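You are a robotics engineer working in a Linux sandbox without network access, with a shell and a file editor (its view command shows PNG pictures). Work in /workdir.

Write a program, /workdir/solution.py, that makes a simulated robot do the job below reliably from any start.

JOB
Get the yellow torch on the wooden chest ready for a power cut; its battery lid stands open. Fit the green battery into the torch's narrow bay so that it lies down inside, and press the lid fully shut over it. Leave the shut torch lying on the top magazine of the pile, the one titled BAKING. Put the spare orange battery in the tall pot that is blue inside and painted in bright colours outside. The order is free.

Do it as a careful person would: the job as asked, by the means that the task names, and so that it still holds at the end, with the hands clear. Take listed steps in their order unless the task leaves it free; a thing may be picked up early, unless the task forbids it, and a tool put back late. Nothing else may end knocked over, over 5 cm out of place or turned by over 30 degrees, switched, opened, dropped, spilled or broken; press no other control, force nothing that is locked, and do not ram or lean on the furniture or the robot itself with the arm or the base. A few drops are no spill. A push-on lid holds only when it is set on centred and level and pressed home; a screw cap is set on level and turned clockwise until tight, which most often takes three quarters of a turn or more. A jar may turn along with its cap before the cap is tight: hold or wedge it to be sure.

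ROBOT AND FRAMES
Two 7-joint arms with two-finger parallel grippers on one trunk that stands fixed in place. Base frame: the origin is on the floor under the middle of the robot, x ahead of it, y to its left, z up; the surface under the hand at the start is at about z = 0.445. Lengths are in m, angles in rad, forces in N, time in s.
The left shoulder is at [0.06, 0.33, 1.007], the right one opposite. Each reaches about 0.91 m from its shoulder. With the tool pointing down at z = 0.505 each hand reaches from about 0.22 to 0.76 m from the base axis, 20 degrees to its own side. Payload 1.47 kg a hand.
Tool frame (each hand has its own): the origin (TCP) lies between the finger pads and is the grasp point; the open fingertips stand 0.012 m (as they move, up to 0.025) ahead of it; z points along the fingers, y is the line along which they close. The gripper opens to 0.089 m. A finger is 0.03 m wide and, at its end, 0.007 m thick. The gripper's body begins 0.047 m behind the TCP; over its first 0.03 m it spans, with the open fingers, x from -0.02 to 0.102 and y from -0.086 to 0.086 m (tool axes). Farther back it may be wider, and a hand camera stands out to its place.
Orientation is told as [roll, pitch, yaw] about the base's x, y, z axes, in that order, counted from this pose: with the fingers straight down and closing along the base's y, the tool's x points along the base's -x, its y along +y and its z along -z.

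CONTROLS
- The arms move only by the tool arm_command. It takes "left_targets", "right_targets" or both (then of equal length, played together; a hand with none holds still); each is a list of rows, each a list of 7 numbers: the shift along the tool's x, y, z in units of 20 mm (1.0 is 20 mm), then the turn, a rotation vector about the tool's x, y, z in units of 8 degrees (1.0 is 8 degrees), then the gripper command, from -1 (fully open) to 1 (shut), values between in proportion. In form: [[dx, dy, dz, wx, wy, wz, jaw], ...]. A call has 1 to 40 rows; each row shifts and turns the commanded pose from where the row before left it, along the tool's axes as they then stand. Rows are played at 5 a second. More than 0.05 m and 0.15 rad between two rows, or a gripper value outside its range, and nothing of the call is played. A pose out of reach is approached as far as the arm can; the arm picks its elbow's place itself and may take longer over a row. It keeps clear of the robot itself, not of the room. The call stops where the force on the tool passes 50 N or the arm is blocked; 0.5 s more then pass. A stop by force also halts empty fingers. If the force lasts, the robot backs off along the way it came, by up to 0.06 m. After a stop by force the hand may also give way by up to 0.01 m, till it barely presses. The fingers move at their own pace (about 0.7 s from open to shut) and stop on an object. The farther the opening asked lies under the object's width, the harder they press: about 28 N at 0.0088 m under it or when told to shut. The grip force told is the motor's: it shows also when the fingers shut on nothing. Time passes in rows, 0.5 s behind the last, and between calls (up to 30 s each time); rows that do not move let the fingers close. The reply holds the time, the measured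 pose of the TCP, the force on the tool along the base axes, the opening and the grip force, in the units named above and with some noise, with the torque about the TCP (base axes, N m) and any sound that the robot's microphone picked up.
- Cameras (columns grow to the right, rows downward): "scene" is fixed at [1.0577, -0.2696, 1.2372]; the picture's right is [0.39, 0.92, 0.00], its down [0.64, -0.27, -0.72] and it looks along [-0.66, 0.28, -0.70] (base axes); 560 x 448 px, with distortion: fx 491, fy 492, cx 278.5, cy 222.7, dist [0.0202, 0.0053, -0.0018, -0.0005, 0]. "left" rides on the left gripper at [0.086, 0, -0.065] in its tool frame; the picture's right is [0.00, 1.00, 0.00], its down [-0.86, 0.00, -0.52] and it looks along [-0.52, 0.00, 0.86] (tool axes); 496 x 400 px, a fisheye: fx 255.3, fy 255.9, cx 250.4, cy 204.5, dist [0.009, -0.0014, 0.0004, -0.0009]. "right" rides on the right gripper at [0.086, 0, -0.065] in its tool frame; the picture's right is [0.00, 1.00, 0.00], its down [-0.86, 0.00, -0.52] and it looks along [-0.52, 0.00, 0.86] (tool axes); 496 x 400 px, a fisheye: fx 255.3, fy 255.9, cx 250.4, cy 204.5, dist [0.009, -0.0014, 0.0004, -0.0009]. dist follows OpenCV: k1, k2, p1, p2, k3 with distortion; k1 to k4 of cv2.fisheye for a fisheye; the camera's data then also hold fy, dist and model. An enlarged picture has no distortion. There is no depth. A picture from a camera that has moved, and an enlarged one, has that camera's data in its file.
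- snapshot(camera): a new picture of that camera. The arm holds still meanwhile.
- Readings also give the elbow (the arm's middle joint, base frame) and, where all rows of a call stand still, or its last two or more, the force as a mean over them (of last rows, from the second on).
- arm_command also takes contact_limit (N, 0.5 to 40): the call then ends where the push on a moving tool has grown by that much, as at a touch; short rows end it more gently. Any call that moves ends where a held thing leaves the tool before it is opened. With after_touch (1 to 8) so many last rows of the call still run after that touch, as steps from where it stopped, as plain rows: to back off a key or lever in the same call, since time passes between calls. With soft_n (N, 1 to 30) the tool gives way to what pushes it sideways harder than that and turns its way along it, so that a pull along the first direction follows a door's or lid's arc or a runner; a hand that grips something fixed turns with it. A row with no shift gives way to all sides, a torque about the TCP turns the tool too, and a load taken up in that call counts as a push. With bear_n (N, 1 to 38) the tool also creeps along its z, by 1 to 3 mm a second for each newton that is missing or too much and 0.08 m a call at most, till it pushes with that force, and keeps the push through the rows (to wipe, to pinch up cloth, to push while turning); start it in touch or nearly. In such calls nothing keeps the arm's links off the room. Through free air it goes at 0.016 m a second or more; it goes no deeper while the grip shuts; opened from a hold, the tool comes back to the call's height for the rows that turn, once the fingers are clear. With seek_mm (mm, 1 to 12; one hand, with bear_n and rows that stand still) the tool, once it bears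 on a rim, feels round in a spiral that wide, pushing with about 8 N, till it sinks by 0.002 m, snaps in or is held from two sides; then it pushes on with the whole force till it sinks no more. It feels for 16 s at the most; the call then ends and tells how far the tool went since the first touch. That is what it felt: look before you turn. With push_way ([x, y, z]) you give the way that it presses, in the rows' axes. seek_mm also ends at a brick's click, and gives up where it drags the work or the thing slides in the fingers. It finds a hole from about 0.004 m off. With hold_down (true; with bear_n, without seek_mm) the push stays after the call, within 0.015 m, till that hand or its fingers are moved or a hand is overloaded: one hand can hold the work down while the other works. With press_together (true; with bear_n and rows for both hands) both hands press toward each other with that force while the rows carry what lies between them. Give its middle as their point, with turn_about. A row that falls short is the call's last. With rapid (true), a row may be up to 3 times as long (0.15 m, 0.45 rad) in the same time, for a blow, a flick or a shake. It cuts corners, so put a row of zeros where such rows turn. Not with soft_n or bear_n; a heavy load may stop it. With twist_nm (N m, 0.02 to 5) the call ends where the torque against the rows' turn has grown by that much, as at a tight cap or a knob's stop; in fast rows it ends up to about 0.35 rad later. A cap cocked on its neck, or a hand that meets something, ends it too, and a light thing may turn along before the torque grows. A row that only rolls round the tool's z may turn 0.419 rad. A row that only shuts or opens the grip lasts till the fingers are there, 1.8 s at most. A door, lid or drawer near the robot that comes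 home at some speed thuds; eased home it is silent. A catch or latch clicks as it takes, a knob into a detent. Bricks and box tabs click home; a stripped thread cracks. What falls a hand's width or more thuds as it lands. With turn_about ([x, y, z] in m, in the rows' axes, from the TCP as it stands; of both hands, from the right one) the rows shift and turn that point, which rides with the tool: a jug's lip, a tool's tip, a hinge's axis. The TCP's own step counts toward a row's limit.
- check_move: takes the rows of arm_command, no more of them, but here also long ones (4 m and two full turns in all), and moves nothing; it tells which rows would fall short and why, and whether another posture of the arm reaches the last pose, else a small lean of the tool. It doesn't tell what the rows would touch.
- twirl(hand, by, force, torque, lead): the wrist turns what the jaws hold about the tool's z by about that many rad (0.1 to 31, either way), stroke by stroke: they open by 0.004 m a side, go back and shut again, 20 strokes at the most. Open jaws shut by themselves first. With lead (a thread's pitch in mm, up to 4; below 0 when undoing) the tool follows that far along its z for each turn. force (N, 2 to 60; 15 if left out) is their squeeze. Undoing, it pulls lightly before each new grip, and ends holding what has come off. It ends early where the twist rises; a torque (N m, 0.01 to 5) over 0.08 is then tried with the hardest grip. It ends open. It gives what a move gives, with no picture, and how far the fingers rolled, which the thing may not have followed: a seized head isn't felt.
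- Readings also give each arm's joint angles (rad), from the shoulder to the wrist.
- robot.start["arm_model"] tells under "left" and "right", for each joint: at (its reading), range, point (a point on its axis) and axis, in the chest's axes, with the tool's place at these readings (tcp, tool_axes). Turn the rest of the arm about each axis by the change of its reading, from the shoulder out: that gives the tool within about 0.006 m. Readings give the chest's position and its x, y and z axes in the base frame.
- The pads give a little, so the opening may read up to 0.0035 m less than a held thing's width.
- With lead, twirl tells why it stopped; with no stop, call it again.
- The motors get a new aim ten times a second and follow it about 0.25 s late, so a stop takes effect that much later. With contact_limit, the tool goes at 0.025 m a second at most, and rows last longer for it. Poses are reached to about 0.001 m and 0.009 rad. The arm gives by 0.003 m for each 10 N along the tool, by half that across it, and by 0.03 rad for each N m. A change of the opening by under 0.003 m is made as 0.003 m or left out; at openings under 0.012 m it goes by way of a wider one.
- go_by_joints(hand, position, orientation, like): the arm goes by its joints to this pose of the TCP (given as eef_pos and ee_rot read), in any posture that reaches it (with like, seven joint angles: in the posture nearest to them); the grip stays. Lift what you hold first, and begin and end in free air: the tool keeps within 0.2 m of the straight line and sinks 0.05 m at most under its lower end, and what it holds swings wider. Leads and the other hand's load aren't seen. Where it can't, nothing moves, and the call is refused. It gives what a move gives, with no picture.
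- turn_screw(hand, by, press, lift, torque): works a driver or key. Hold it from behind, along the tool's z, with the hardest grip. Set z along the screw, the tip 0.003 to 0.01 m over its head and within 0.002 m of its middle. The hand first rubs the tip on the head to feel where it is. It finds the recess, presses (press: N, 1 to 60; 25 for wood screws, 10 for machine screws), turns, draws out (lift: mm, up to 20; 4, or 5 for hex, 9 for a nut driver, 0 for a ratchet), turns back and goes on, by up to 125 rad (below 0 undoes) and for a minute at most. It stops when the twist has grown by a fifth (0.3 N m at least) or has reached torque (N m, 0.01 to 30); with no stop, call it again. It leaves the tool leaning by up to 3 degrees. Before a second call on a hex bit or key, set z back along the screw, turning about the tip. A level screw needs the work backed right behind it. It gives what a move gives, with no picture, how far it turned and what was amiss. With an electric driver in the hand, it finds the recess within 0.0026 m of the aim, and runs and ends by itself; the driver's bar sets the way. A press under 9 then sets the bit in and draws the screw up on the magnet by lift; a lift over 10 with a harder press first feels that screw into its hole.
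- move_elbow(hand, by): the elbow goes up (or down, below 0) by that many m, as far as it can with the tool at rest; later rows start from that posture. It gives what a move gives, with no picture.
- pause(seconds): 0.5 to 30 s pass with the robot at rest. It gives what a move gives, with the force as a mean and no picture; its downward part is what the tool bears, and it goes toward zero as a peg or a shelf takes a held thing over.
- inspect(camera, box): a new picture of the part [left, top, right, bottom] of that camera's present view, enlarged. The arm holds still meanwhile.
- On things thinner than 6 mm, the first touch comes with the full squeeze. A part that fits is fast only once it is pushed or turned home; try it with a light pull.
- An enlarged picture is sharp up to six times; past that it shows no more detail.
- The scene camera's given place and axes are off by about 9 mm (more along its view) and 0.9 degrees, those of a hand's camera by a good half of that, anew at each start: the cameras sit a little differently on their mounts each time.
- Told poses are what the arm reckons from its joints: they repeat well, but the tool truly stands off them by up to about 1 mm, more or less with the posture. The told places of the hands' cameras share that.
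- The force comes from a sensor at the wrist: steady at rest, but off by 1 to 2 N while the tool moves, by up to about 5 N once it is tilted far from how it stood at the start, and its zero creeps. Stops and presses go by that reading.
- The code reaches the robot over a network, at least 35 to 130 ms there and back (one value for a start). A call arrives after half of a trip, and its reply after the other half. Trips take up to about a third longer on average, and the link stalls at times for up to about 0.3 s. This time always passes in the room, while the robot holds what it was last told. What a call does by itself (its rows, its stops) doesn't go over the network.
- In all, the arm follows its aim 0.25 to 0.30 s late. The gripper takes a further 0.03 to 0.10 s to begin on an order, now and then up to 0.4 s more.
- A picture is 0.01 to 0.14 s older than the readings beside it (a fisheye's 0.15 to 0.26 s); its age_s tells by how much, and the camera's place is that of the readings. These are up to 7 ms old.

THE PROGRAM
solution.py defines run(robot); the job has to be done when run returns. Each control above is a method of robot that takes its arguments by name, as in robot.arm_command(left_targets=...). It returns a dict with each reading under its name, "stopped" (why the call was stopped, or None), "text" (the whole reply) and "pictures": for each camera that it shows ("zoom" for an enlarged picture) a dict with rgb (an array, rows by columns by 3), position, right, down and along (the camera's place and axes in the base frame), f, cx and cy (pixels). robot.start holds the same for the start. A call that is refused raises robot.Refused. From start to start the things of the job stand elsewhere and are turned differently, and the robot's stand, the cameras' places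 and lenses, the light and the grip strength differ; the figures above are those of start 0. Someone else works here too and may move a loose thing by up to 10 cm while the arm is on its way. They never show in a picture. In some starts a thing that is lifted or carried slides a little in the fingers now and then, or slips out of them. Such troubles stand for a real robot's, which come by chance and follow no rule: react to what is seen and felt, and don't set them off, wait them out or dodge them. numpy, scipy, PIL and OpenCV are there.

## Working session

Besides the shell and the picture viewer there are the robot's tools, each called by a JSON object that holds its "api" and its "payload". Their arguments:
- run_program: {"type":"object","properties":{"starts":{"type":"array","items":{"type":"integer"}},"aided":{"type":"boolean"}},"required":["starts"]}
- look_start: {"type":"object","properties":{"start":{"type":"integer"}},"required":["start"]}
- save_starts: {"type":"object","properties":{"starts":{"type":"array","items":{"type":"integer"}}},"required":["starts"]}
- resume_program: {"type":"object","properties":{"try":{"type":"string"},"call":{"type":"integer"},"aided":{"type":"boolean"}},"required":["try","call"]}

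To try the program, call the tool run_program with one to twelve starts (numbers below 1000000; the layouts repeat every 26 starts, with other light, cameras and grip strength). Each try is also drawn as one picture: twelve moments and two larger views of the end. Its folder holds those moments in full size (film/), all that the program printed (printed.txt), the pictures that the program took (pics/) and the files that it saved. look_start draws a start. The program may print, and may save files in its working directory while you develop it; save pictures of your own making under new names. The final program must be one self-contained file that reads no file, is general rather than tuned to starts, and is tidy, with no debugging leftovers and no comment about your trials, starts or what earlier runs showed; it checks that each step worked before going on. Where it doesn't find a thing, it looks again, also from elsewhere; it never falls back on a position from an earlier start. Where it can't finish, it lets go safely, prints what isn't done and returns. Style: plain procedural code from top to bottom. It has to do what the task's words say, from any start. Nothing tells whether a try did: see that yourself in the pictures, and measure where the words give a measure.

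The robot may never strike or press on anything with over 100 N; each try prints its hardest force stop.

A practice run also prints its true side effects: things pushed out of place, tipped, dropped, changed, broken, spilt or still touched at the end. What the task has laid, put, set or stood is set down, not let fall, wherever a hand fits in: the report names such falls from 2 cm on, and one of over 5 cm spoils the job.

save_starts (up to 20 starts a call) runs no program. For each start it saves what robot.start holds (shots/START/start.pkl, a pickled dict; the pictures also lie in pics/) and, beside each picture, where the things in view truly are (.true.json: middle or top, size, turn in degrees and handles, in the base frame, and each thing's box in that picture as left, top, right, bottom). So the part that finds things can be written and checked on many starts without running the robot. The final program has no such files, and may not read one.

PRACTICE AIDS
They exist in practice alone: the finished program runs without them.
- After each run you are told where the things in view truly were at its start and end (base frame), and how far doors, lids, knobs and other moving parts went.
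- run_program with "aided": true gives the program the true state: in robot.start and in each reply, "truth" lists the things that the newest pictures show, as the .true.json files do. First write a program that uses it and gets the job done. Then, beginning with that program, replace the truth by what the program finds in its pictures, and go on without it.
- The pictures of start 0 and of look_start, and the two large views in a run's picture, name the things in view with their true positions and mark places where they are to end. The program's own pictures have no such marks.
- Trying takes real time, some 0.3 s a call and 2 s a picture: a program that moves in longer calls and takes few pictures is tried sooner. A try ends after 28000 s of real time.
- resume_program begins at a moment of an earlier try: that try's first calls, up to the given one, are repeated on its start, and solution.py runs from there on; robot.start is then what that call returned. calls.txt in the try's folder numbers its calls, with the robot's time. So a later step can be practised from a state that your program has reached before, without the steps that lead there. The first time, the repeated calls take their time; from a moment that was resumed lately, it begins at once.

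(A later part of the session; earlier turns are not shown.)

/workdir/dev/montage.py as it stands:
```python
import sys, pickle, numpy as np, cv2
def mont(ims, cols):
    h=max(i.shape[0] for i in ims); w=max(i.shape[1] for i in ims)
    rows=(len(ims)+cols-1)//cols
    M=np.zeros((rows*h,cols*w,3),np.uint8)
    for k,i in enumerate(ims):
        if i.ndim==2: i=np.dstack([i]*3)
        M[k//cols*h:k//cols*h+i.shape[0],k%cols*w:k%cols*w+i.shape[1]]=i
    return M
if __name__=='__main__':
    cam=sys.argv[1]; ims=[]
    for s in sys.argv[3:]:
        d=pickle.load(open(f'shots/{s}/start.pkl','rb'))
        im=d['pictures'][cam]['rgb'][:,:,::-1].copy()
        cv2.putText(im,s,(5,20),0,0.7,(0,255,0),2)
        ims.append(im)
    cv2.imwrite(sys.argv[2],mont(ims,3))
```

View /workdir/dev/m1.png

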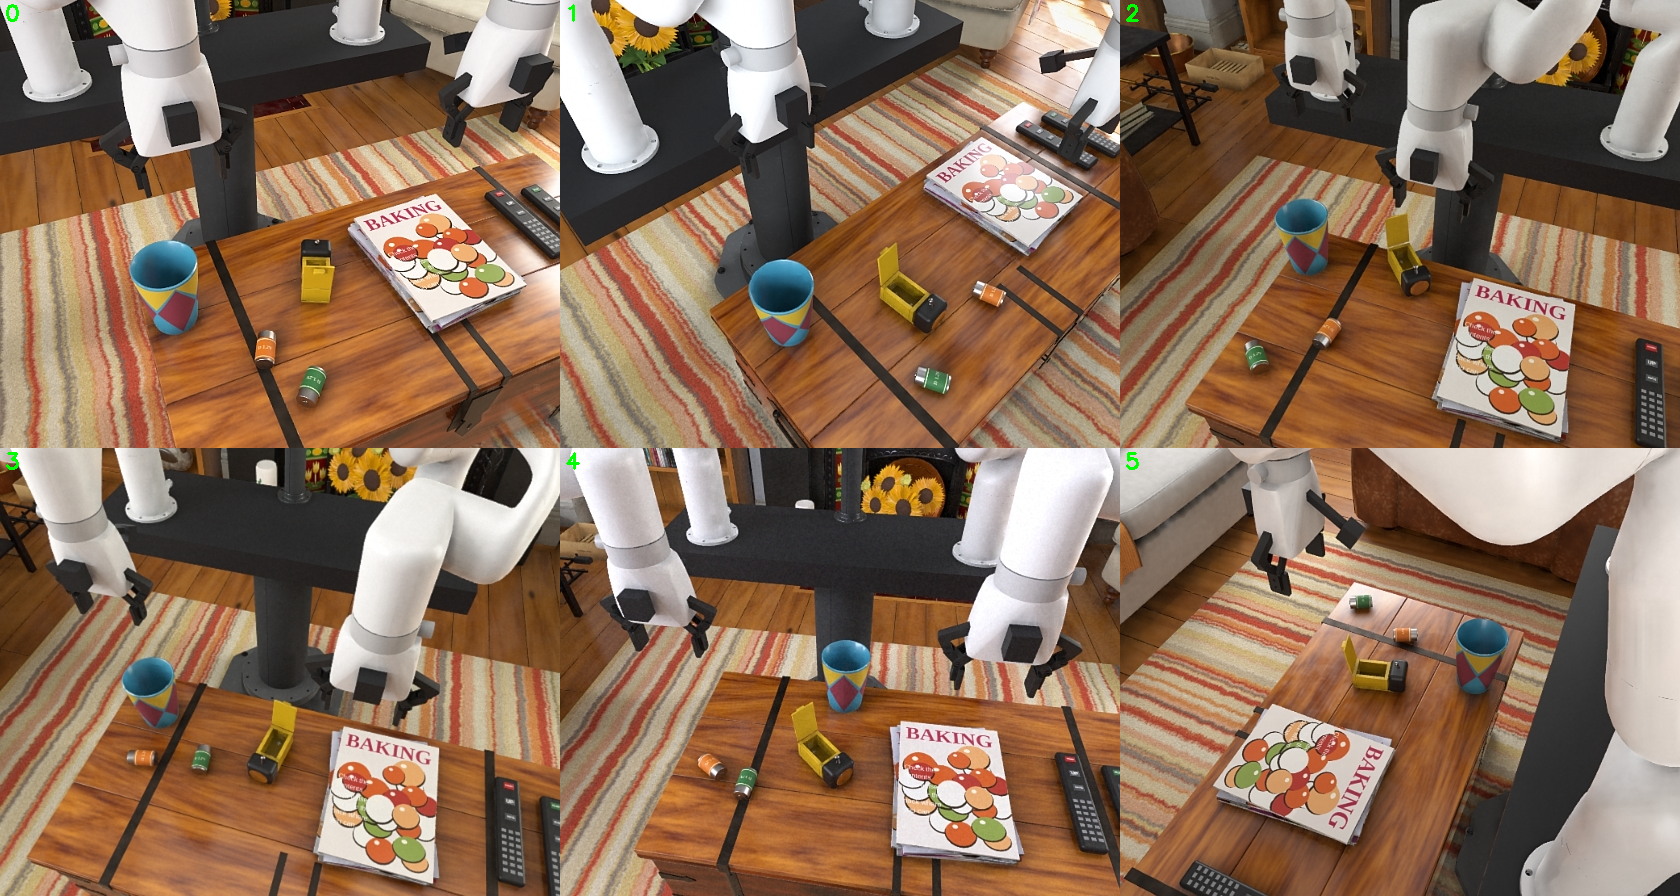

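View /workdir/dev/m2.png

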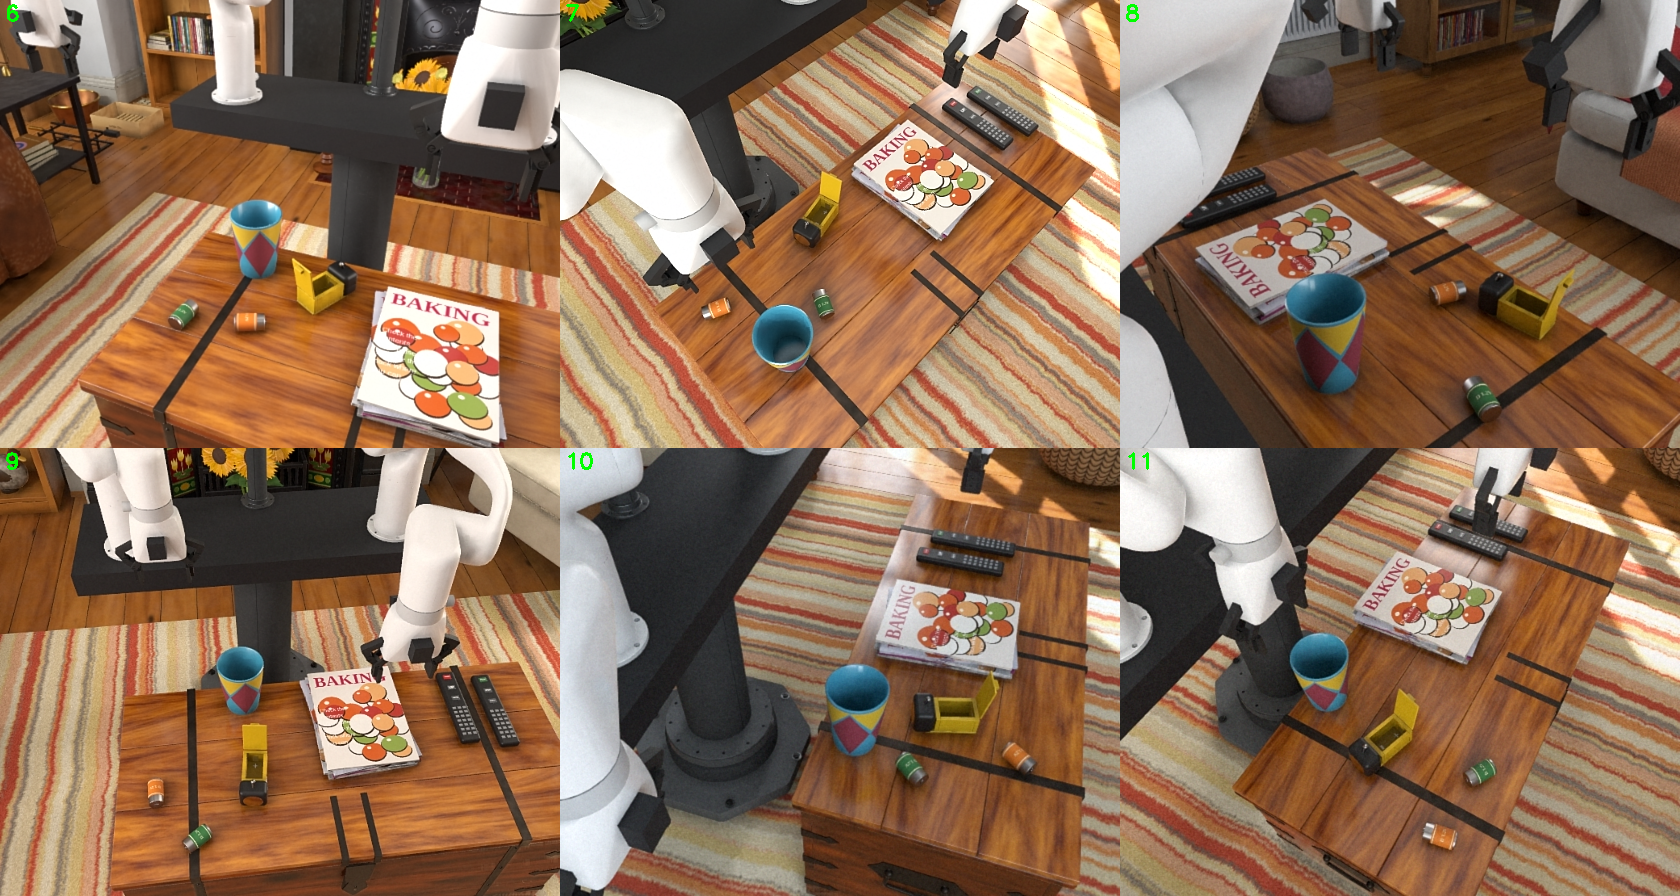

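```bash
cd /workdir; cat > dev/lib0.py <<'E'
import numpy as np, cv2, pickle, time
from scipy.spatial.transform import Rotation as Rot
R0=np.diag([-1.,1,-1])
S={}
def pose(h):
    r=S['r']
    return np.array(r[h+'_eef_pos']), Rot.from_euler('xyz',r[h+'_ee_rot']).as_matrix()@R0
def tool(yaw,pitch=0,roll=0):
    return Rot.from_euler('xyz',[roll,pitch,yaw]).as_matrix()@R0
def jaw(w): return float(np.clip(1-2*w/0.089,-1,1))
def rows_to(p0,Ra,p1,Rb,j,step=0.04,turn=0.13):
    rv=Rot.from_matrix(Ra.T@Rb).as_rotvec()
    n=max(1,int(np.ceil(max(np.linalg.norm(p1-p0)/step,np.linalg.norm(rv)/turn))))
    rows=[];R=Ra
    for i in range(n):
        rows.append([*(R.T@(p1-p0)/n/0.02),*(rv/n/np.radians(8)),j])
        R=R@Rot.from_rotvec(rv/n).as_matrix()
    return [[float(x) for x in r] for r in rows]
def move(robot,h,p,R=None,w=None,step=0.04,turn=0.13,**kw):
    p0,Ra=pose(h)
    if R is None: R=Ra
    if w is not None: S[h]=w
    rows=rows_to(p0,Ra,np.array(p,float),R,jaw(S.get(h,0.089)),step,turn)
    for k in range(0,len(rows),40):
        S['r']=robot.arm_command(**{h+'_targets':rows[k:k+40]},**kw)
        if S['r']['stopped']: break
    q,Rq=pose(h)
    print('move',h,np.round(p,4),'err',np.round(q-p,4),round(np.linalg.norm(Rot.from_matrix(Rq.T@R).as_rotvec()),3),'stop',S['r']['stopped'],'F',S['r'][h+'_ft_force'],'op',S['r'][h+'_opening'],S['r'][h+'_finger_force'],'t',S['r']['clock'])
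    return S['r']
def grip(robot,h,w):
    S[h]=w
    S['r']=robot.arm_command(**{h+'_targets':[[0,0,0,0,0,0,jaw(w)]]})
    print('grip',h,w,S['r'][h+'_opening'],S['r'][h+'_finger_force'],S['r'][h+'_ft_force'])
def project(c,P):
    P=np.atleast_2d(P)-c['position']
    x,y,z=P@c['right'],P@c['down'],P@c['along']
    d=c.get('dist'); fy=c.get('fy',c['f'])
    if c.get('model')=='fisheye':
        r=np.hypot(x,y); t=np.arctan2(r,z)
        s=t*(1+d[0]*t**2+d[1]*t**4+d[2]*t**6+d[3]*t**8)/np.maximum(r,1e-9)
        u,v=x*s,y*s
    else:
        u,v=x/z,y/z
        if d is not None and len(d)==5:
            r2=u*u+v*v;k=1+d[0]*r2+d[1]*r2**2+d[4]*r2**3
            u,v=u*k+2*d[2]*u*v+d[3]*(r2+2*u*u),v*k+d[2]*(r2+2*v*v)+2*d[3]*u*v
    return np.stack([c['f']*u+c['cx'],fy*v+c['cy']],-1)
def zoom(robot,cam,c,P,half):
    u,v=project(c,P)[0]
    H,W=c['rgb'].shape[:2]
    r=robot.inspect(camera=cam,box=[int(max(0,u-half*1.24)),int(max(0,v-half)),int(min(W,u+half*1.24)),int(min(H,v+half))])
    return r
def thing(r,name):
    return [t for t in r['truth'] if t['name']==name]
E
cat dev/lib0.py > solution.py; cat >> solution.py <<'E'
def run(robot):
    S['r']=robot.start
    print(type(robot.start['truth']), str(robot.start['truth'])[:600])
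    print([a for a in dir(robot) if not a.startswith('_')])
    sc=robot.start['pictures']['scene']
    T=np.array([0.471,0.049,0.473])
    log=[]
    def keep(r,tag):
        log.append((tag,{k:v for k,v in r.items()}))
        print(tag,list(r['pictures'].keys()),r['clock'])
    keep(zoom(robot,'scene',sc,T+[0,0,0.02],50),'scene torch')
    keep(zoom(robot,'scene',sc,[0.458,-0.235,0.52],60),'scene pot')
    keep(zoom(robot,'scene',sc,[0.64,-0.085,0.46],50),'scene bat')
    move(robot,'left',[0.5,0.45,0.84])
    print(S['r']['text']); print(S['r'].keys(), S['r']['pictures'].keys())
    for yaw in [-24,66,-114]:
        R=tool(np.radians(yaw))
        move(robot,'right',T+[0,0,0.16]+0.03*R[:,0],R)
        r=robot.snapshot(camera='right'); keep(r,'snap')
        keep(zoom(robot,'right',r['pictures']['right'],T+[0,0,0.02],100),'zoom')
    move(robot,'right',[0.6,-0.1,0.62],tool(0))
    r=robot.snapshot(camera='right'); keep(r,'snap')
    keep(zoom(robot,'right',r['pictures']['right'],[0.596,-0.106,0.461],50),'zoom')
    keep(zoom(robot,'right',r['pictures']['right'],[0.69,-0.061,0.461],50),'zoom')
    move(robot,'right',[0.62,-0.1,0.66],tool(np.radians(157)))
    for w in [0.089,0.045,0.033,0.0]:
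        grip(robot,'right',w)
        keep(zoom(robot,'scene',sc,pose('right')[0]+[0,0,0.04],90),'grip')
    pickle.dump(log,open('log.pkl','wb'))
E
```

```text
(no output)
```

{"api": "run_program", "payload": {"starts": [0], "aided": true}}

```text
start 0: the program crashed; ended at 0 s after 1 calls; force stops 0; side effects: none; picture: runs/002_start0/film.png
truly, at the start (base frame, m): rechargeable battery middle [0.69, -0.061, 0.461], turned -134.0 degrees; battery bay of the torch top [0.489, 0.041, 0.45], turned -114.0 degrees; battery lid of the torch middle [0.534, 0.021, 0.532], turned to 100.0 degrees (shut 0.0, open 100.0); torch middle [0.471, 0.049, 0.473], turned -114.0 degrees; magazine middle [0.519, 0.294, 0.479], turned 91.0 degrees; rechargeable battery middle [0.596, -0.106, 0.461], turned 64.0 degrees; painted pot middle [0.458, -0.235, 0.52], turned 95.0 degrees; magazine middle [0.519, 0.289, 0.471], turned 98.0 degrees; magazine middle [0.519, 0.287, 0.464], turned 90.0 degrees; magazine middle [0.519, 0.294, 0.456], turned 96.0 degrees; torch switch middle [0.436, 0.065, 0.51], turned to -0.0 degrees (shut 0.0, open 50.0); magazine middle [0.519, 0.29, 0.449], turned 94.0 degrees; chest lid middle [0.54, 0.24, 0.428], turned to -0.0 degrees (shut 0.0, open 98.0)
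truly, at the end (base frame, m): rechargeable battery middle [0.69, -0.061, 0.461], turned -134.0 degrees; battery bay of the torch top [0.489, 0.041, 0.45], turned -114.0 degrees; battery lid of the torch middle [0.534, 0.021, 0.532], turned to 100.0 degrees (shut 0.0, open 100.0); torch middle [0.471, 0.049, 0.473], turned -114.0 degrees; magazine middle [0.519, 0.294, 0.479], turned 91.0 degrees; rechargeable battery middle [0.596, -0.106, 0.461], turned 64.0 degrees; painted pot middle [0.458, -0.235, 0.52], turned 95.0 degrees; magazine middle [0.519, 0.289, 0.471], turned 98.0 degrees; magazine middle [0.519, 0.287, 0.464], turned 90.0 degrees; magazine middle [0.519, 0.294, 0.456], turned 96.0 degrees; torch switch middle [0.436, 0.065, 0.51], turned to -0.0 degrees (shut 0.0, open 50.0); magazine middle [0.519, 0.29, 0.449], turned 94.0 degrees; chest lid middle [0.54, 0.24, 0.428], turned to -0.0 degrees (shut 0.0, open 98.0)
truly, parts that move: battery lid of the torch turns from 0 (shut) to 100 (open) degrees: 100 at the start, 100 to 100 on the way, 100 at the end; torch switch turns from 0 (shut) to 50 (open) degrees: -0 at the start, -0 to -0 on the way, -0 at the end; chest lid turns from 0 (shut) to 98 (open) degrees: -0 at the start, -0 to -0 on the way, -0 at the end
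<class 'list'> [{'name': 'rechargeable battery', 'centre': [0.69, -0.061, 0.461], 'size': [0.033, 0.061, 0.031], 'yaw': -134.0, 'tilt': 0, 'foot_top_z': [0.445, 0.476]}, {'name': 'battery bay of the torch', 'top': [0.489, 0.041, 0.45], 'size': [0.039, 0.066], 'yaw': -114.0}, {'name': 'battery lid of the torch', 'centre': [0.534, 0.021, 0.532], 'handles': [[0.545, 0.016, 0.559]], 'moves': 'turns', 'axis': [0.41, 0.91, 0.0], 'pivot': [0.527, 0.024, 0.49], 'now': 100.0, 'shut_open': [0.0, 100.0]}, {'name': 'torch', 'centre': [0.471, 0.049, 0.473], 'size': [0.062, 0.124, 0.056], 'yaw': -114.0, 'tilt': 0, 'foot_t
['Refused', 'start']
Traceback (most recent call last):
  File "solution.py", line 65, in run
    keep(zoom(robot,'scene',sc,T+[0,0,0.02],50),'scene torch')
    ~~~~^^^^^^^^^^^^^^^^^^^^^^^^^^^^^^^^^^^^^^^^^^^^^^^^^^^^^^
  File "solution.py", line 64, in keep
    print(tag,list(r['pictures'].keys()),r['clock'])
                                         ~^^^^^^^^^
KeyError: 'clock'
```

```bash
cd /workdir; sed -i "s/print(tag,list(r\['pictures'\].keys()),r\['clock'\])/print(tag,list(r['pictures'].keys()),r.get('clock'),list(r.keys())[:5],r['text'][:200])/" solution.py
```

```text
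(no output)
```

{"api": "run_program", "payload": {"starts": [0], "aided": true}}

```text
start 0: the program ran to its end; ended at 27 s after 26 calls; force stops 0; side effects: none; picture: runs/003_start0/film.png
truly, at the start (base frame, m): rechargeable battery middle [0.69, -0.061, 0.461], turned -134.0 degrees; battery bay of the torch top [0.489, 0.041, 0.45], turned -114.0 degrees; battery lid of the torch middle [0.534, 0.021, 0.532], turned to 100.0 degrees (shut 0.0, open 100.0); torch middle [0.471, 0.049, 0.473], turned -114.0 degrees; magazine middle [0.519, 0.294, 0.479], turned 91.0 degrees; rechargeable battery middle [0.596, -0.106, 0.461], turned 64.0 degrees; painted pot middle [0.458, -0.235, 0.52], turned 95.0 degrees; magazine middle [0.519, 0.289, 0.471], turned 98.0 degrees; magazine middle [0.519, 0.287, 0.464], turned 90.0 degrees; magazine middle [0.519, 0.294, 0.456], turned 96.0 degrees; torch switch middle [0.436, 0.065, 0.51], turned to -0.0 degrees (shut 0.0, open 50.0); magazine middle [0.519, 0.29, 0.449], turned 94.0 degrees; chest lid middle [0.54, 0.24, 0.428], turned to -0.0 degrees (shut 0.0, open 98.0)
truly, at the end (base frame, m): rechargeable battery middle [0.69, -0.061, 0.461], turned -134.0 degrees; battery bay of the torch top [0.489, 0.041, 0.45], turned -114.0 degrees; battery lid of the torch middle [0.534, 0.021, 0.532], turned to 100.0 degrees (shut 0.0, open 100.0); torch middle [0.471, 0.049, 0.473], turned -114.0 degrees; magazine middle [0.519, 0.294, 0.479], turned 91.0 degrees; rechargeable battery middle [0.596, -0.106, 0.461], turned 64.0 degrees; painted pot middle [0.458, -0.235, 0.52], turned 95.0 degrees; torch switch middle [0.436, 0.065, 0.51], turned to -0.0 degrees (shut 0.0, open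 50.0); tv remote mute key middle [0.486, 0.55, 0.466], slid to -0.0 (shut 0.0, open 0.002); tv remote channel up key middle [0.452, 0.55, 0.466], slid to -0.0 (shut 0.0, open 0.002); tv remote power key middle [0.416, 0.55, 0.466], slid to -0.0 (shut 0.0, open 0.002); tv remote middle [0.504, 0.55, 0.455], turned 90.0 degrees; magazine middle [0.519, 0.289, 0.471], turned 98.0 degrees; chest lid middle [0.54, 0.24, 0.428], turned to -0.0 degrees (shut 0.0, open 98.0); magazine middle [0.519, 0.287, 0.464], turned 90.0 degrees; magazine middle [0.519, 0.294, 0.456], turned 96.0 degrees
truly, parts that move: battery lid of the torch turns from 0 (shut) to 100 (open) degrees: 100 at the start, 100 to 100 on the way, 100 at the end; torch switch turns from 0 (shut) to 50 (open) degrees: -0 at the start, -0 to -0 on the way, -0 at the end; chest lid turns from 0 (shut) to 98 (open) degrees: -0 at the start, -0 to -0 on the way, -0 at the end; tv remote mute key slides from 0 (shut) to 2 (open) mm: -0 at the start, -0 to -0 on the way, -0 at the end; tv remote channel up key slides from 0 (shut) to 2 (open) mm: -0 at the start, -0 to -0 on the way, -0 at the end; tv remote power key slides from 0 (shut) to 2 (open) mm: -0 at the start, -0 to -0 on the way, -0 at the end; disc player remote eject key slides from 0 (shut) to 2 (open) mm: -0 at the start, -0 to -0 on the way, -0 at the end; disc player remote stop key slides from 0 (shut) to 2 (open) mm: -0 at the start, -0 to -0 on the way, -0 at the end
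, 'truth', 'pictures']) dict_keys([])
move right [0.4436 0.0612 0.633 ] err [ 0.0009 -0.0007  0.0012] 0.003 stop None F [0.4, -0.5, -0.2] op 0.089 0.0 t 6.1
snap ['right'] None ['stopped', 'text', 'taken', 'truth', 'pictures'] taken
zoom ['zoom'] None ['stopped', 'text', '1.72 times; it has an f, cx and cy of its own', 'truth', 'pictures'] 1.72 times; it has an f, cx and cy of its own
move right [0.4588 0.0216 0.633 ] err [-0.0021  0.0014 -0.0009] 0.006 stop None F [0.3, 0.0, 0.0] op 0.089 0.0 t 10.2
snap ['right'] None ['stopped', 'text', 'taken', 'truth', 'pictures'] taken
zoom ['zoom'] None ['stopped', 'text', '1.72 times; it has an f, cx and cy of its own', 'truth', 'pictures'] 1.72 times; it has an f, cx and cy of its own
move right [0.4832 0.0764 0.633 ] err [ 0.0009 -0.0001 -0.001 ] 0.004 stop None F [-0.2, -0.2, -0.2] op 0.089 0.1 t 15.9
snap ['right'] None ['stopped', 'text', 'taken', 'truth', 'pictures'] taken
zoom ['zoom'] None ['stopped', 'text', '1.73 times; it has an f, cx and cy of its own', 'truth', 'pictures'] 1.73 times; it has an f, cx and cy of its own
move right [ 0.6  -0.1   0.62] err [0.     0.0006 0.    ] 0.004 stop None F [0.1, 0.0, 0.3] op 0.089 0.1 t 19.8
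snap ['right'] None ['stopped', 'text', 'taken', 'truth', 'pictures'] taken
zoom ['zoom'] None ['stopped', 'text', '3.72 times; it has an f, cx and cy of its own', 'truth', 'pictures'] 3.72 times; it has an f, cx and cy of its own
zoom ['zoom'] None ['stopped', 'text', '3.72 times; it has an f, cx and cy of its own', 'truth', 'pictures'] 3.72 times; it has an f, cx and cy of its own
move right [ 0.62 -0.1   0.66] err [-0.0122 -0.001  -0.025 ] 1.752 stop None F [-0.1, -0.1, 0.4] op 0.089 0.0 t 22.4
grip right 0.089 0.089 0.1 [0.0, -0.4, 0.5]
grip ['zoom'] None ['stopped', 'text', '2.48 times; it has an f, cx and cy of its own', 'truth', 'pictures'] 2.48 times; it has an f, cx and cy of its own
grip right 0.045 0.0448 0.1 [-0.1, -0.2, 0.4]
grip ['zoom'] None ['stopped', 'text', '2.48 times; it has an f, cx and cy of its own', 'truth', 'pictures'] 2.48 times; it has an f, cx and cy of its own
grip right 0.033 0.0326 0.0 [0.1, -0.2, 0.4]
grip ['zoom'] None ['stopped', 'text', '2.48 times; it has an f, cx and cy of its own', 'truth', 'pictures'] 2.48 times; it has an f, cx and cy of its own
grip right 0.0 0.0 23.7 [0.0, -0.3, 0.3]
grip ['zoom'] None ['stopped', 'text', '2.48 times; it has an f, cx and cy of its own', 'truth', 'pictures'] 2.48 times; it has an f, cx and cy of its own
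```

```bash
cd /workdir; ls runs/003_start0 runs/003_start0/*/; cat runs/003_start0/calls.txt | cut -c1-200; head -c 3500 runs/003_start0/printed.txt
```

```text
runs/003_start0:
calls.txt
film
film.png
log.pkl
pics
printed.txt
solution.py

runs/003_start0/film/:
00_0s.png
01_0s.png
02_6s.png
03_6s.png
04_6s.png
05_16s.png
06_16s.png
07_22s.png
08_22s.png
09_22s.png
10_27s.png
11_27s.png

runs/003_start0/pics/:
000_left.json
000_left.png
000_right.json
000_right.png
000_scene.json
000_scene.png
001_zoom.json
001_zoom.png
002_zoom.json
002_zoom.png
003_zoom.json
003_zoom.png
007_right.json
007_right.png
008_zoom.json
008_zoom.png
010_right.json
010_right.png
011_zoom.json
011_zoom.png
014_right.json
014_right.png
015_zoom.json
015_zoom.png
017_right.json
017_right.png
018_zoom.json
018_zoom.png
019_zoom.json
019_zoom.png
023_zoom.json
023_zoom.png
025_zoom.json
025_zoom.png
027_zoom.json
027_zoom.png
029_zoom.json
029_zoom.png
1 0.1 s inspect
2 0.1 s inspect
3 0.2 s inspect
4 3.0 s arm_command
5 6.1 s arm_command
6 6.2 s snapshot
7 6.2 s inspect
8 10.2 s arm_command
9 10.3 s snapshot
10 10.3 s inspect
11 15.9 s arm_command
12 16.0 s snapshot
13 16.1 s inspect
14 19.8 s arm_command
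15 19.9 s snapshot
16 20.0 s inspect
17 20.0 s inspect
18 22.4 s arm_command
19 23.2 s arm_command
20 23.3 s inspect
21 24.5 s arm_command
22 24.5 s inspect
23 25.5 s arm_command
24 25.6 s inspect
25 27.0 s arm_command
26 27.1 s inspect
<class 'list'> [{'name': 'rechargeable battery', 'centre': [0.69, -0.061, 0.461], 'size': [0.033, 0.061, 0.031], 'yaw': -134.0, 'tilt': 0, 'foot_top_z': [0.445, 0.476]}, {'name': 'battery bay of the torch', 'top': [0.489, 0.041, 0.45], 'size': [0.039, 0.066], 'yaw': -114.0}, {'name': 'battery lid of the torch', 'centre': [0.534, 0.021, 0.532], 'handles': [[0.545, 0.016, 0.559]], 'moves': 'turns', 'axis': [0.41, 0.91, 0.0], 'pivot': [0.527, 0.024, 0.49], 'now': 100.0, 'shut_open': [0.0, 100.0]}, {'name': 'torch', 'centre': [0.471, 0.049, 0.473], 'size': [0.062, 0.124, 0.056], 'yaw': -114.0, 'tilt': 0, 'foot_t
['Refused', 'start']
scene torch ['zoom'] None ['stopped', 'text', '4.46 times; it has an f, cx and cy of its own', 'truth', 'pictures'] 4.46 times; it has an f, cx and cy of its own
scene pot ['zoom'] None ['stopped', 'text', '3.72 times; it has an f, cx and cy of its own', 'truth', 'pictures'] 3.72 times; it has an f, cx and cy of its own
scene bat ['zoom'] None ['stopped', 'text', '4.47 times; it has an f, cx and cy of its own', 'truth', 'pictures'] 4.47 times; it has an f, cx and cy of its own
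move left [0.5  0.45 0.84] err [ 0.0013 -0.0013 -0.0001] 0.002 stop None F [-0.3, 0.2, 0.4] op 0.089 0.0 t 3.0
clock: 3.0
left_eef_pos: [0.5013, 0.4487, 0.8399]
left_ee_rot: [0.0, 0.0, 0.0]
left_ft_force: [-0.3, 0.2, 0.4]
left_ft_torque: [-0.02, -0.02, -0.01]
left_opening: 0.089
left_finger_force: 0.0
left_joint angles: [-1.405, 0.368, 1.173, 2.243, -0.476, 0.81, -3.056]
left_elbow: [0.128, 0.445, 1.273]
right_eef_pos: [0.5419, -0.1898, 0.8329]
right_ee_rot: [0.0, 0.002, 0.0]
right_ft_force: [-0.3, 0.1, 0.0]
right_ft_torque: [-0.01, -0.03, 0.0]
right_opening: 0.089
right_finger_force: 0.2
right_joint angles: [-0.733, 0.588, 1.112, 2.051, -0.672, 0.927, -2.395]
right_elbow: [0.227, -0.417, 1.238]
left joints allow a turn about the tool's z of: [0.349, -6.283]
chest position: [-0.0, -0.0001, 1.007]
chest axes: [[1.0, 0.0, 0.0], [0.0, 1.0, 0.0], [0.0, 0.0, 1.0]]
dict_keys(['stopped', 'text', 'clock', 'left_eef_pos', 'left_ee_rot', 'left_ft_force', 'left_ft_torque', 'left_opening', 'left_finger_force', 'left_joint angles', 'left_elbow', 'right_eef_pos', 'right_ee_rot', 'right_ft_force', 'right_ft_torque', 'right_opening', 'right_finger_force', 'right_joint angles', 'right_elbow', "left joints allow a turn about the tool's z of", 'chest position', 'chest axes', 'truth', 'pictures']) dict_keys([])
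move right [0.4436 0.0612 0.633 ] err [ 0.0009 -0.0007  0.0012] 0.003 stop None F [0.4, -0.5, -0.2] op 0.089 0.0 t 6.1
snap ['right'] None ['stopped', 'text', 'taken', 'truth', 'pictures'] taken
zoom ['zoom'] None ['stopped', 'text', '1.72 times; it has an f, cx and cy of its own', 'truth', 'pictures'] 1.72 times; it has an f, cx and cy of its own
move right [0.4588 0.0216 0.633 ] err [-0.0021  0.0014 -0.0009] 0.006 stop None F [0.3, 0.0, 0.0] op 0.089 0.0 t 10.2
snap ['right'] None ['stopped', 'text', 'taken', 'truth', 'pictures'] taken
zoom ['zoom'] None ['stopped', 'text', '1.72 times; it has an f, cx and cy of its own', 'truth', 'pictures'] 1.72 times; it has an f, cx and cy of its own
move right [0.4832 0.0764 0.633 ] err [ 0.0009 -0.0001 -0.001 ] 0.004 stop None F [-0.2, -0.2, -0.2] op 0.089 0.1 t 15.9
snap ['right'] None ['stopped', 'text', 'taken', 'truth', 'pictures'] taken
zoom ['zoom'] None ['stopped', 'text', '1.73 times; it has an f, cx and cy of its own', 'truth', 'pictures'] 1.73 times; it has an f, cx and cy of its own
move right [ 0.6 
```

```bash
cd /workdir; cat > dev/mp.py <<'E'
import sys,cv2
sys.path.insert(0,'/workdir/dev')
from montage import mont
out=sys.argv[1]; cols=int(sys.argv[2]); ims=[]
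for f in sys.argv[3:]:
    im=cv2.imread(f); cv2.putText(im,f.split('/')[-1][:-4],(5,18),0,0.55,(0,255,0),2); ims.append(im)
cv2.imwrite(out,mont(ims,cols))
E
P=runs/003_start0/pics; python3 dev/mp.py dev/m1.png 3 $P/001_zoom.png $P/002_zoom.png $P/003_zoom.png $P/008_zoom.png $P/011_zoom.png $P/015_zoom.png;  python3 dev/mp.py dev/m2.png 3 $P/007_right.png $P/017_right.png $P/018_zoom.png $P/019_zoom.png $P/023_zoom.png $P/027_zoom.png; cat $P/008_zoom.json; cat $P/007_right.json
```

```text
{"position": [0.3645, 0.0962, 0.6992], "right": [0.4048, 0.9144, -0.0003], "down": [0.782, -0.346, 0.5184], "along": [0.4739, -0.21, -0.8551], "f": 440.0, "cx": 248.8, "cy": 266.6, "age_s": 0.178}{"position": [0.3645, 0.0962, 0.6992], "right": [0.4048, 0.9144, -0.0003], "down": [0.782, -0.346, 0.5184], "along": [0.4739, -0.2101, -0.8551], "f": 255.3, "cx": 250.4, "cy": 204.5, "fy": 255.9, "dist": [0.009, -0.0014, 0.0004, -0.0009], "model": "fisheye", "age_s": 0.151}
```

View /workdir/dev/m1.png

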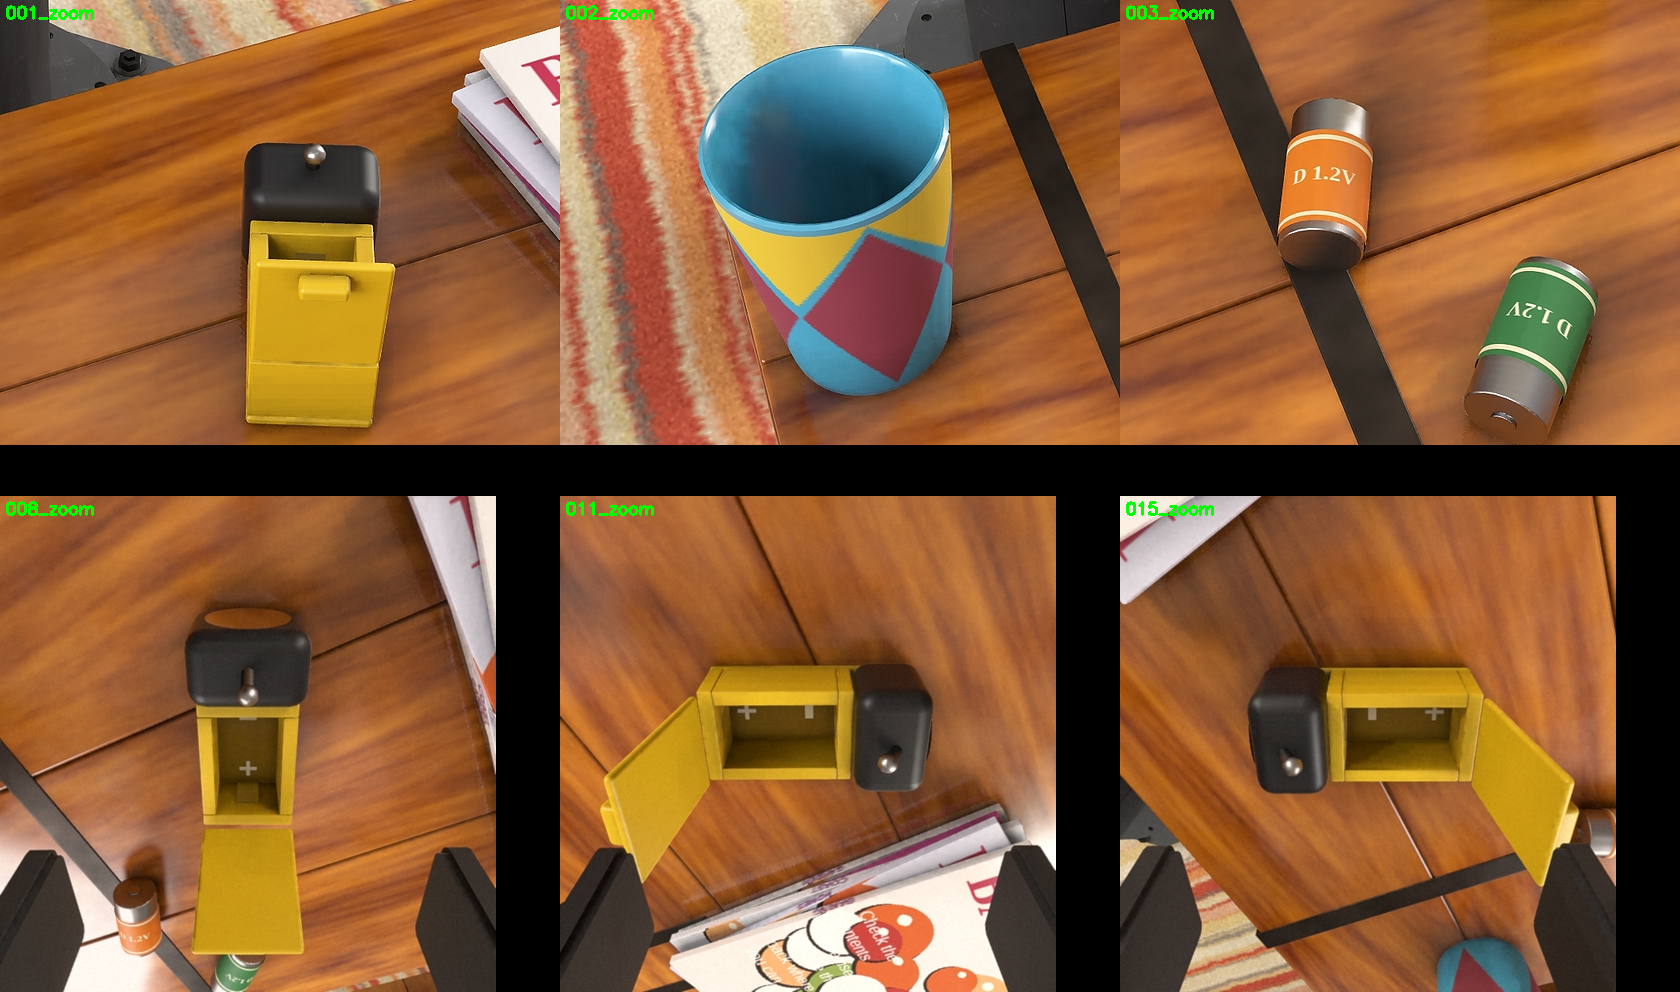

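View /workdir/dev/m2.png

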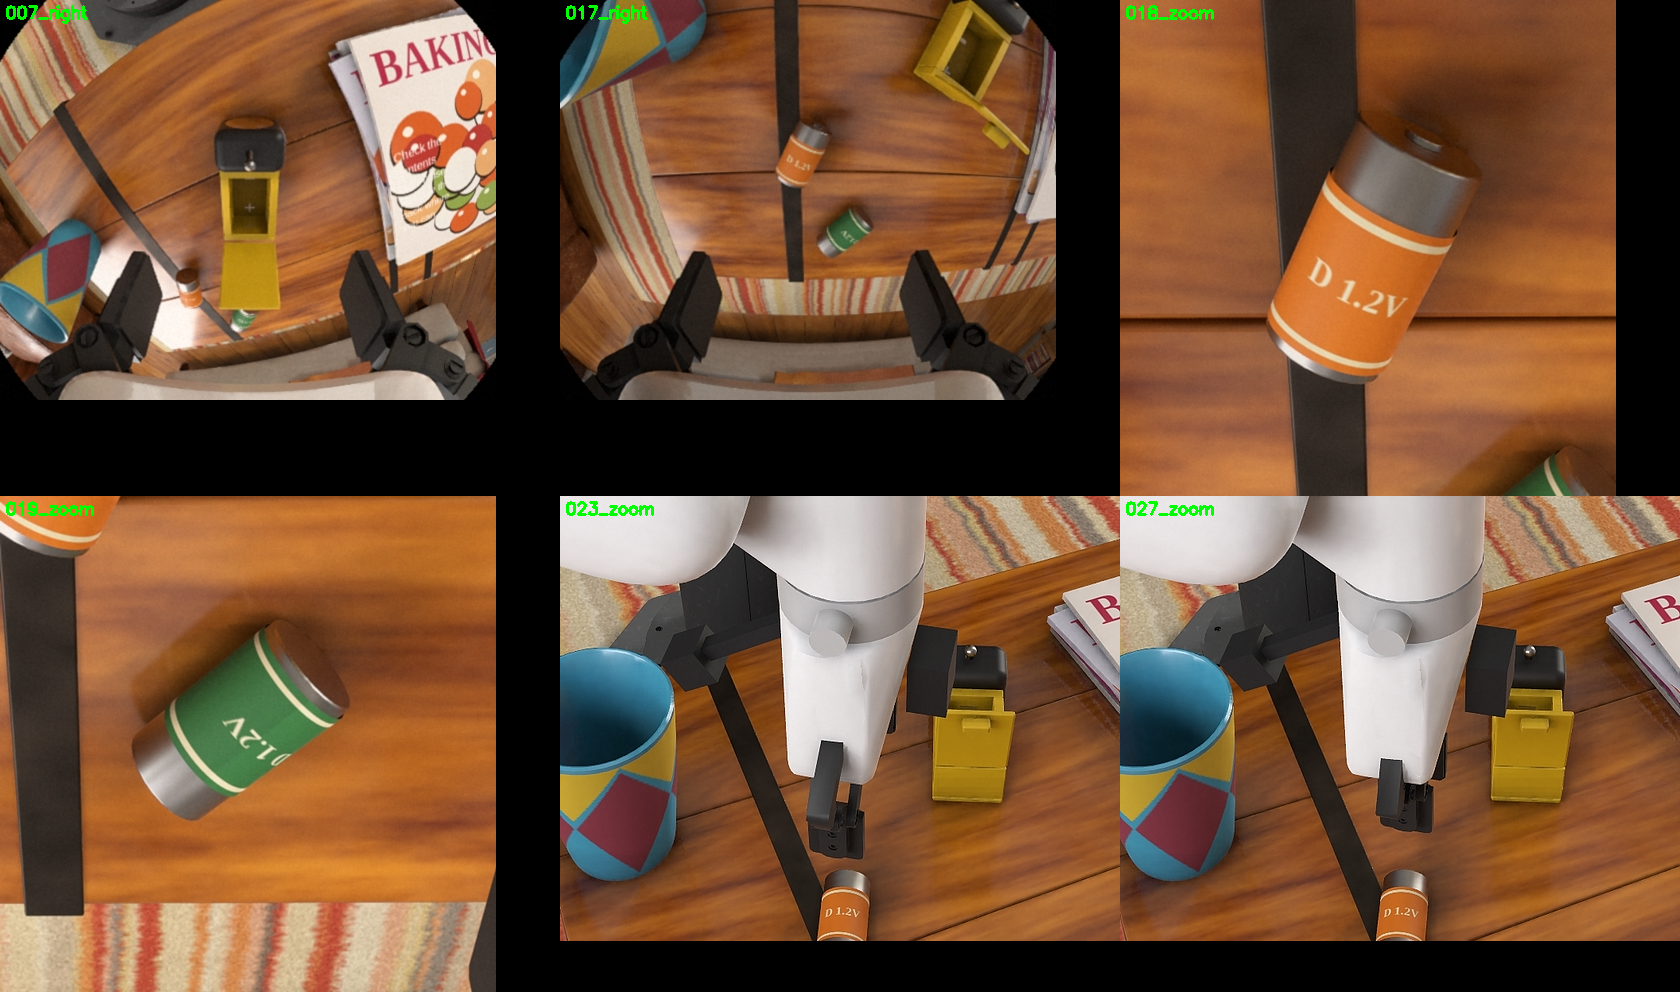

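```bash
cd /workdir; python3 - <<'E'
s=open('dev/lib0.py').read()
s=s.replace("""    p0,Ra=pose(h)
    if R is None""","""    p0,Ra=S.get(h+'cmd') or pose(h)
    if R is None""")
s=s.replace("""    q,Rq=pose(h)
    print('move'""","""    q,Rq=pose(h)
    S[h+'cmd']=(np.array(p,float),R) if (not S['r']['stopped'] and np.linalg.norm(q-p)<0.006 and np.linalg.norm(Rot.from_matrix(Rq.T@R).as_rotvec())<0.04) else None
    print('move'""")
s=s.replace("'t',S['r']['clock'])","'t',S['r']['clock'],'q',S['r'][h+'_joint angles'])")
open('dev/lib0.py','w').write(s)
E
cat dev/lib0.py > solution.py; cat >> solution.py <<'E'
def cm(robot,h,poses):
    p0,Ra=pose(h); rows=[]
    for p,R in poses:
        rows.append([float(x) for x in [*(Ra.T@(np.array(p)-p0)/0.02),*(Rot.from_matrix(Ra.T@R).as_rotvec()/np.radians(8)),-1]])
        p0,Ra=np.array(p),R
    t=time.time()
    r=robot.check_move(**{h+'_targets':rows})
    print('CM',round(time.time()-t,2),{k:v for k,v in r.items() if k not in('truth',)})
def run(robot):
    S['r']=robot.start
    sc=robot.start['pictures']['scene']
    d=np.radians
    cm(robot,'right',[([0.6,-0.1,0.6],tool(0)),([0.6,-0.1,0.48],tool(0))])
    cm(robot,'right',[([0.69,-0.061,0.6],tool(0)),([0.69,-0.061,0.48],tool(0))])
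    cm(robot,'right',[([0.69,-0.061,0.6],tool(0,d(-12))),([0.69,-0.061,0.48],tool(0,d(-12)))])
    cm(robot,'right',[([0.5,-0.1,0.6],tool(d(90))),([0.5,-0.1,0.48],tool(d(90)))])
    cm(robot,'right',[([0.5,-0.1,0.6],tool(d(-135))),([0.5,-0.1,0.6],tool(d(-270))),([0.5,-0.1,0.48],tool(d(90)))])
    cm(robot,'right',[([0.55,0.18,0.8],tool(d(-20)))])
    cm(robot,'right',[([0.25,-0.1,0.6],tool(d(0))),([0.25,-0.1,0.48],tool(d(0)))])
    move(robot,'left',[0.45,0.45,0.84],tool(0.5))
    P=np.array([0.70,-0.12,0.83])
    v=P-sc['position'];v/=np.linalg.norm(v)
    rt=sc['right']-v*(sc['right']@v);rt/=np.linalg.norm(rt)
    z=np.cross(v,rt)
    R=np.stack([np.cross(rt,z),rt,z],1)
    move(robot,'right',P,R)
    out=[]
    for w in [0.089,0.045,0.031,0.0]:
        grip(robot,'right',w)
        r=zoom(robot,'scene',sc,P-0.06*z,110); out.append((w,pose('right'),r['pictures']['zoom']))
    move(robot,'right',P,R@Rot.from_rotvec([0,0,np.pi/2]).as_matrix(),w=0.031)
    r=zoom(robot,'scene',sc,P-0.08*z,130); out.append((0.031,pose('right'),r['pictures']['zoom']))
    r=robot.snapshot(camera='scene'); out.append((0.031,pose('right'),r['pictures']['scene']))
    pickle.dump(out,open('log.pkl','wb'))
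    print(robot.pause(seconds=0.5)['text'])
E
```

```text
(no output)
```

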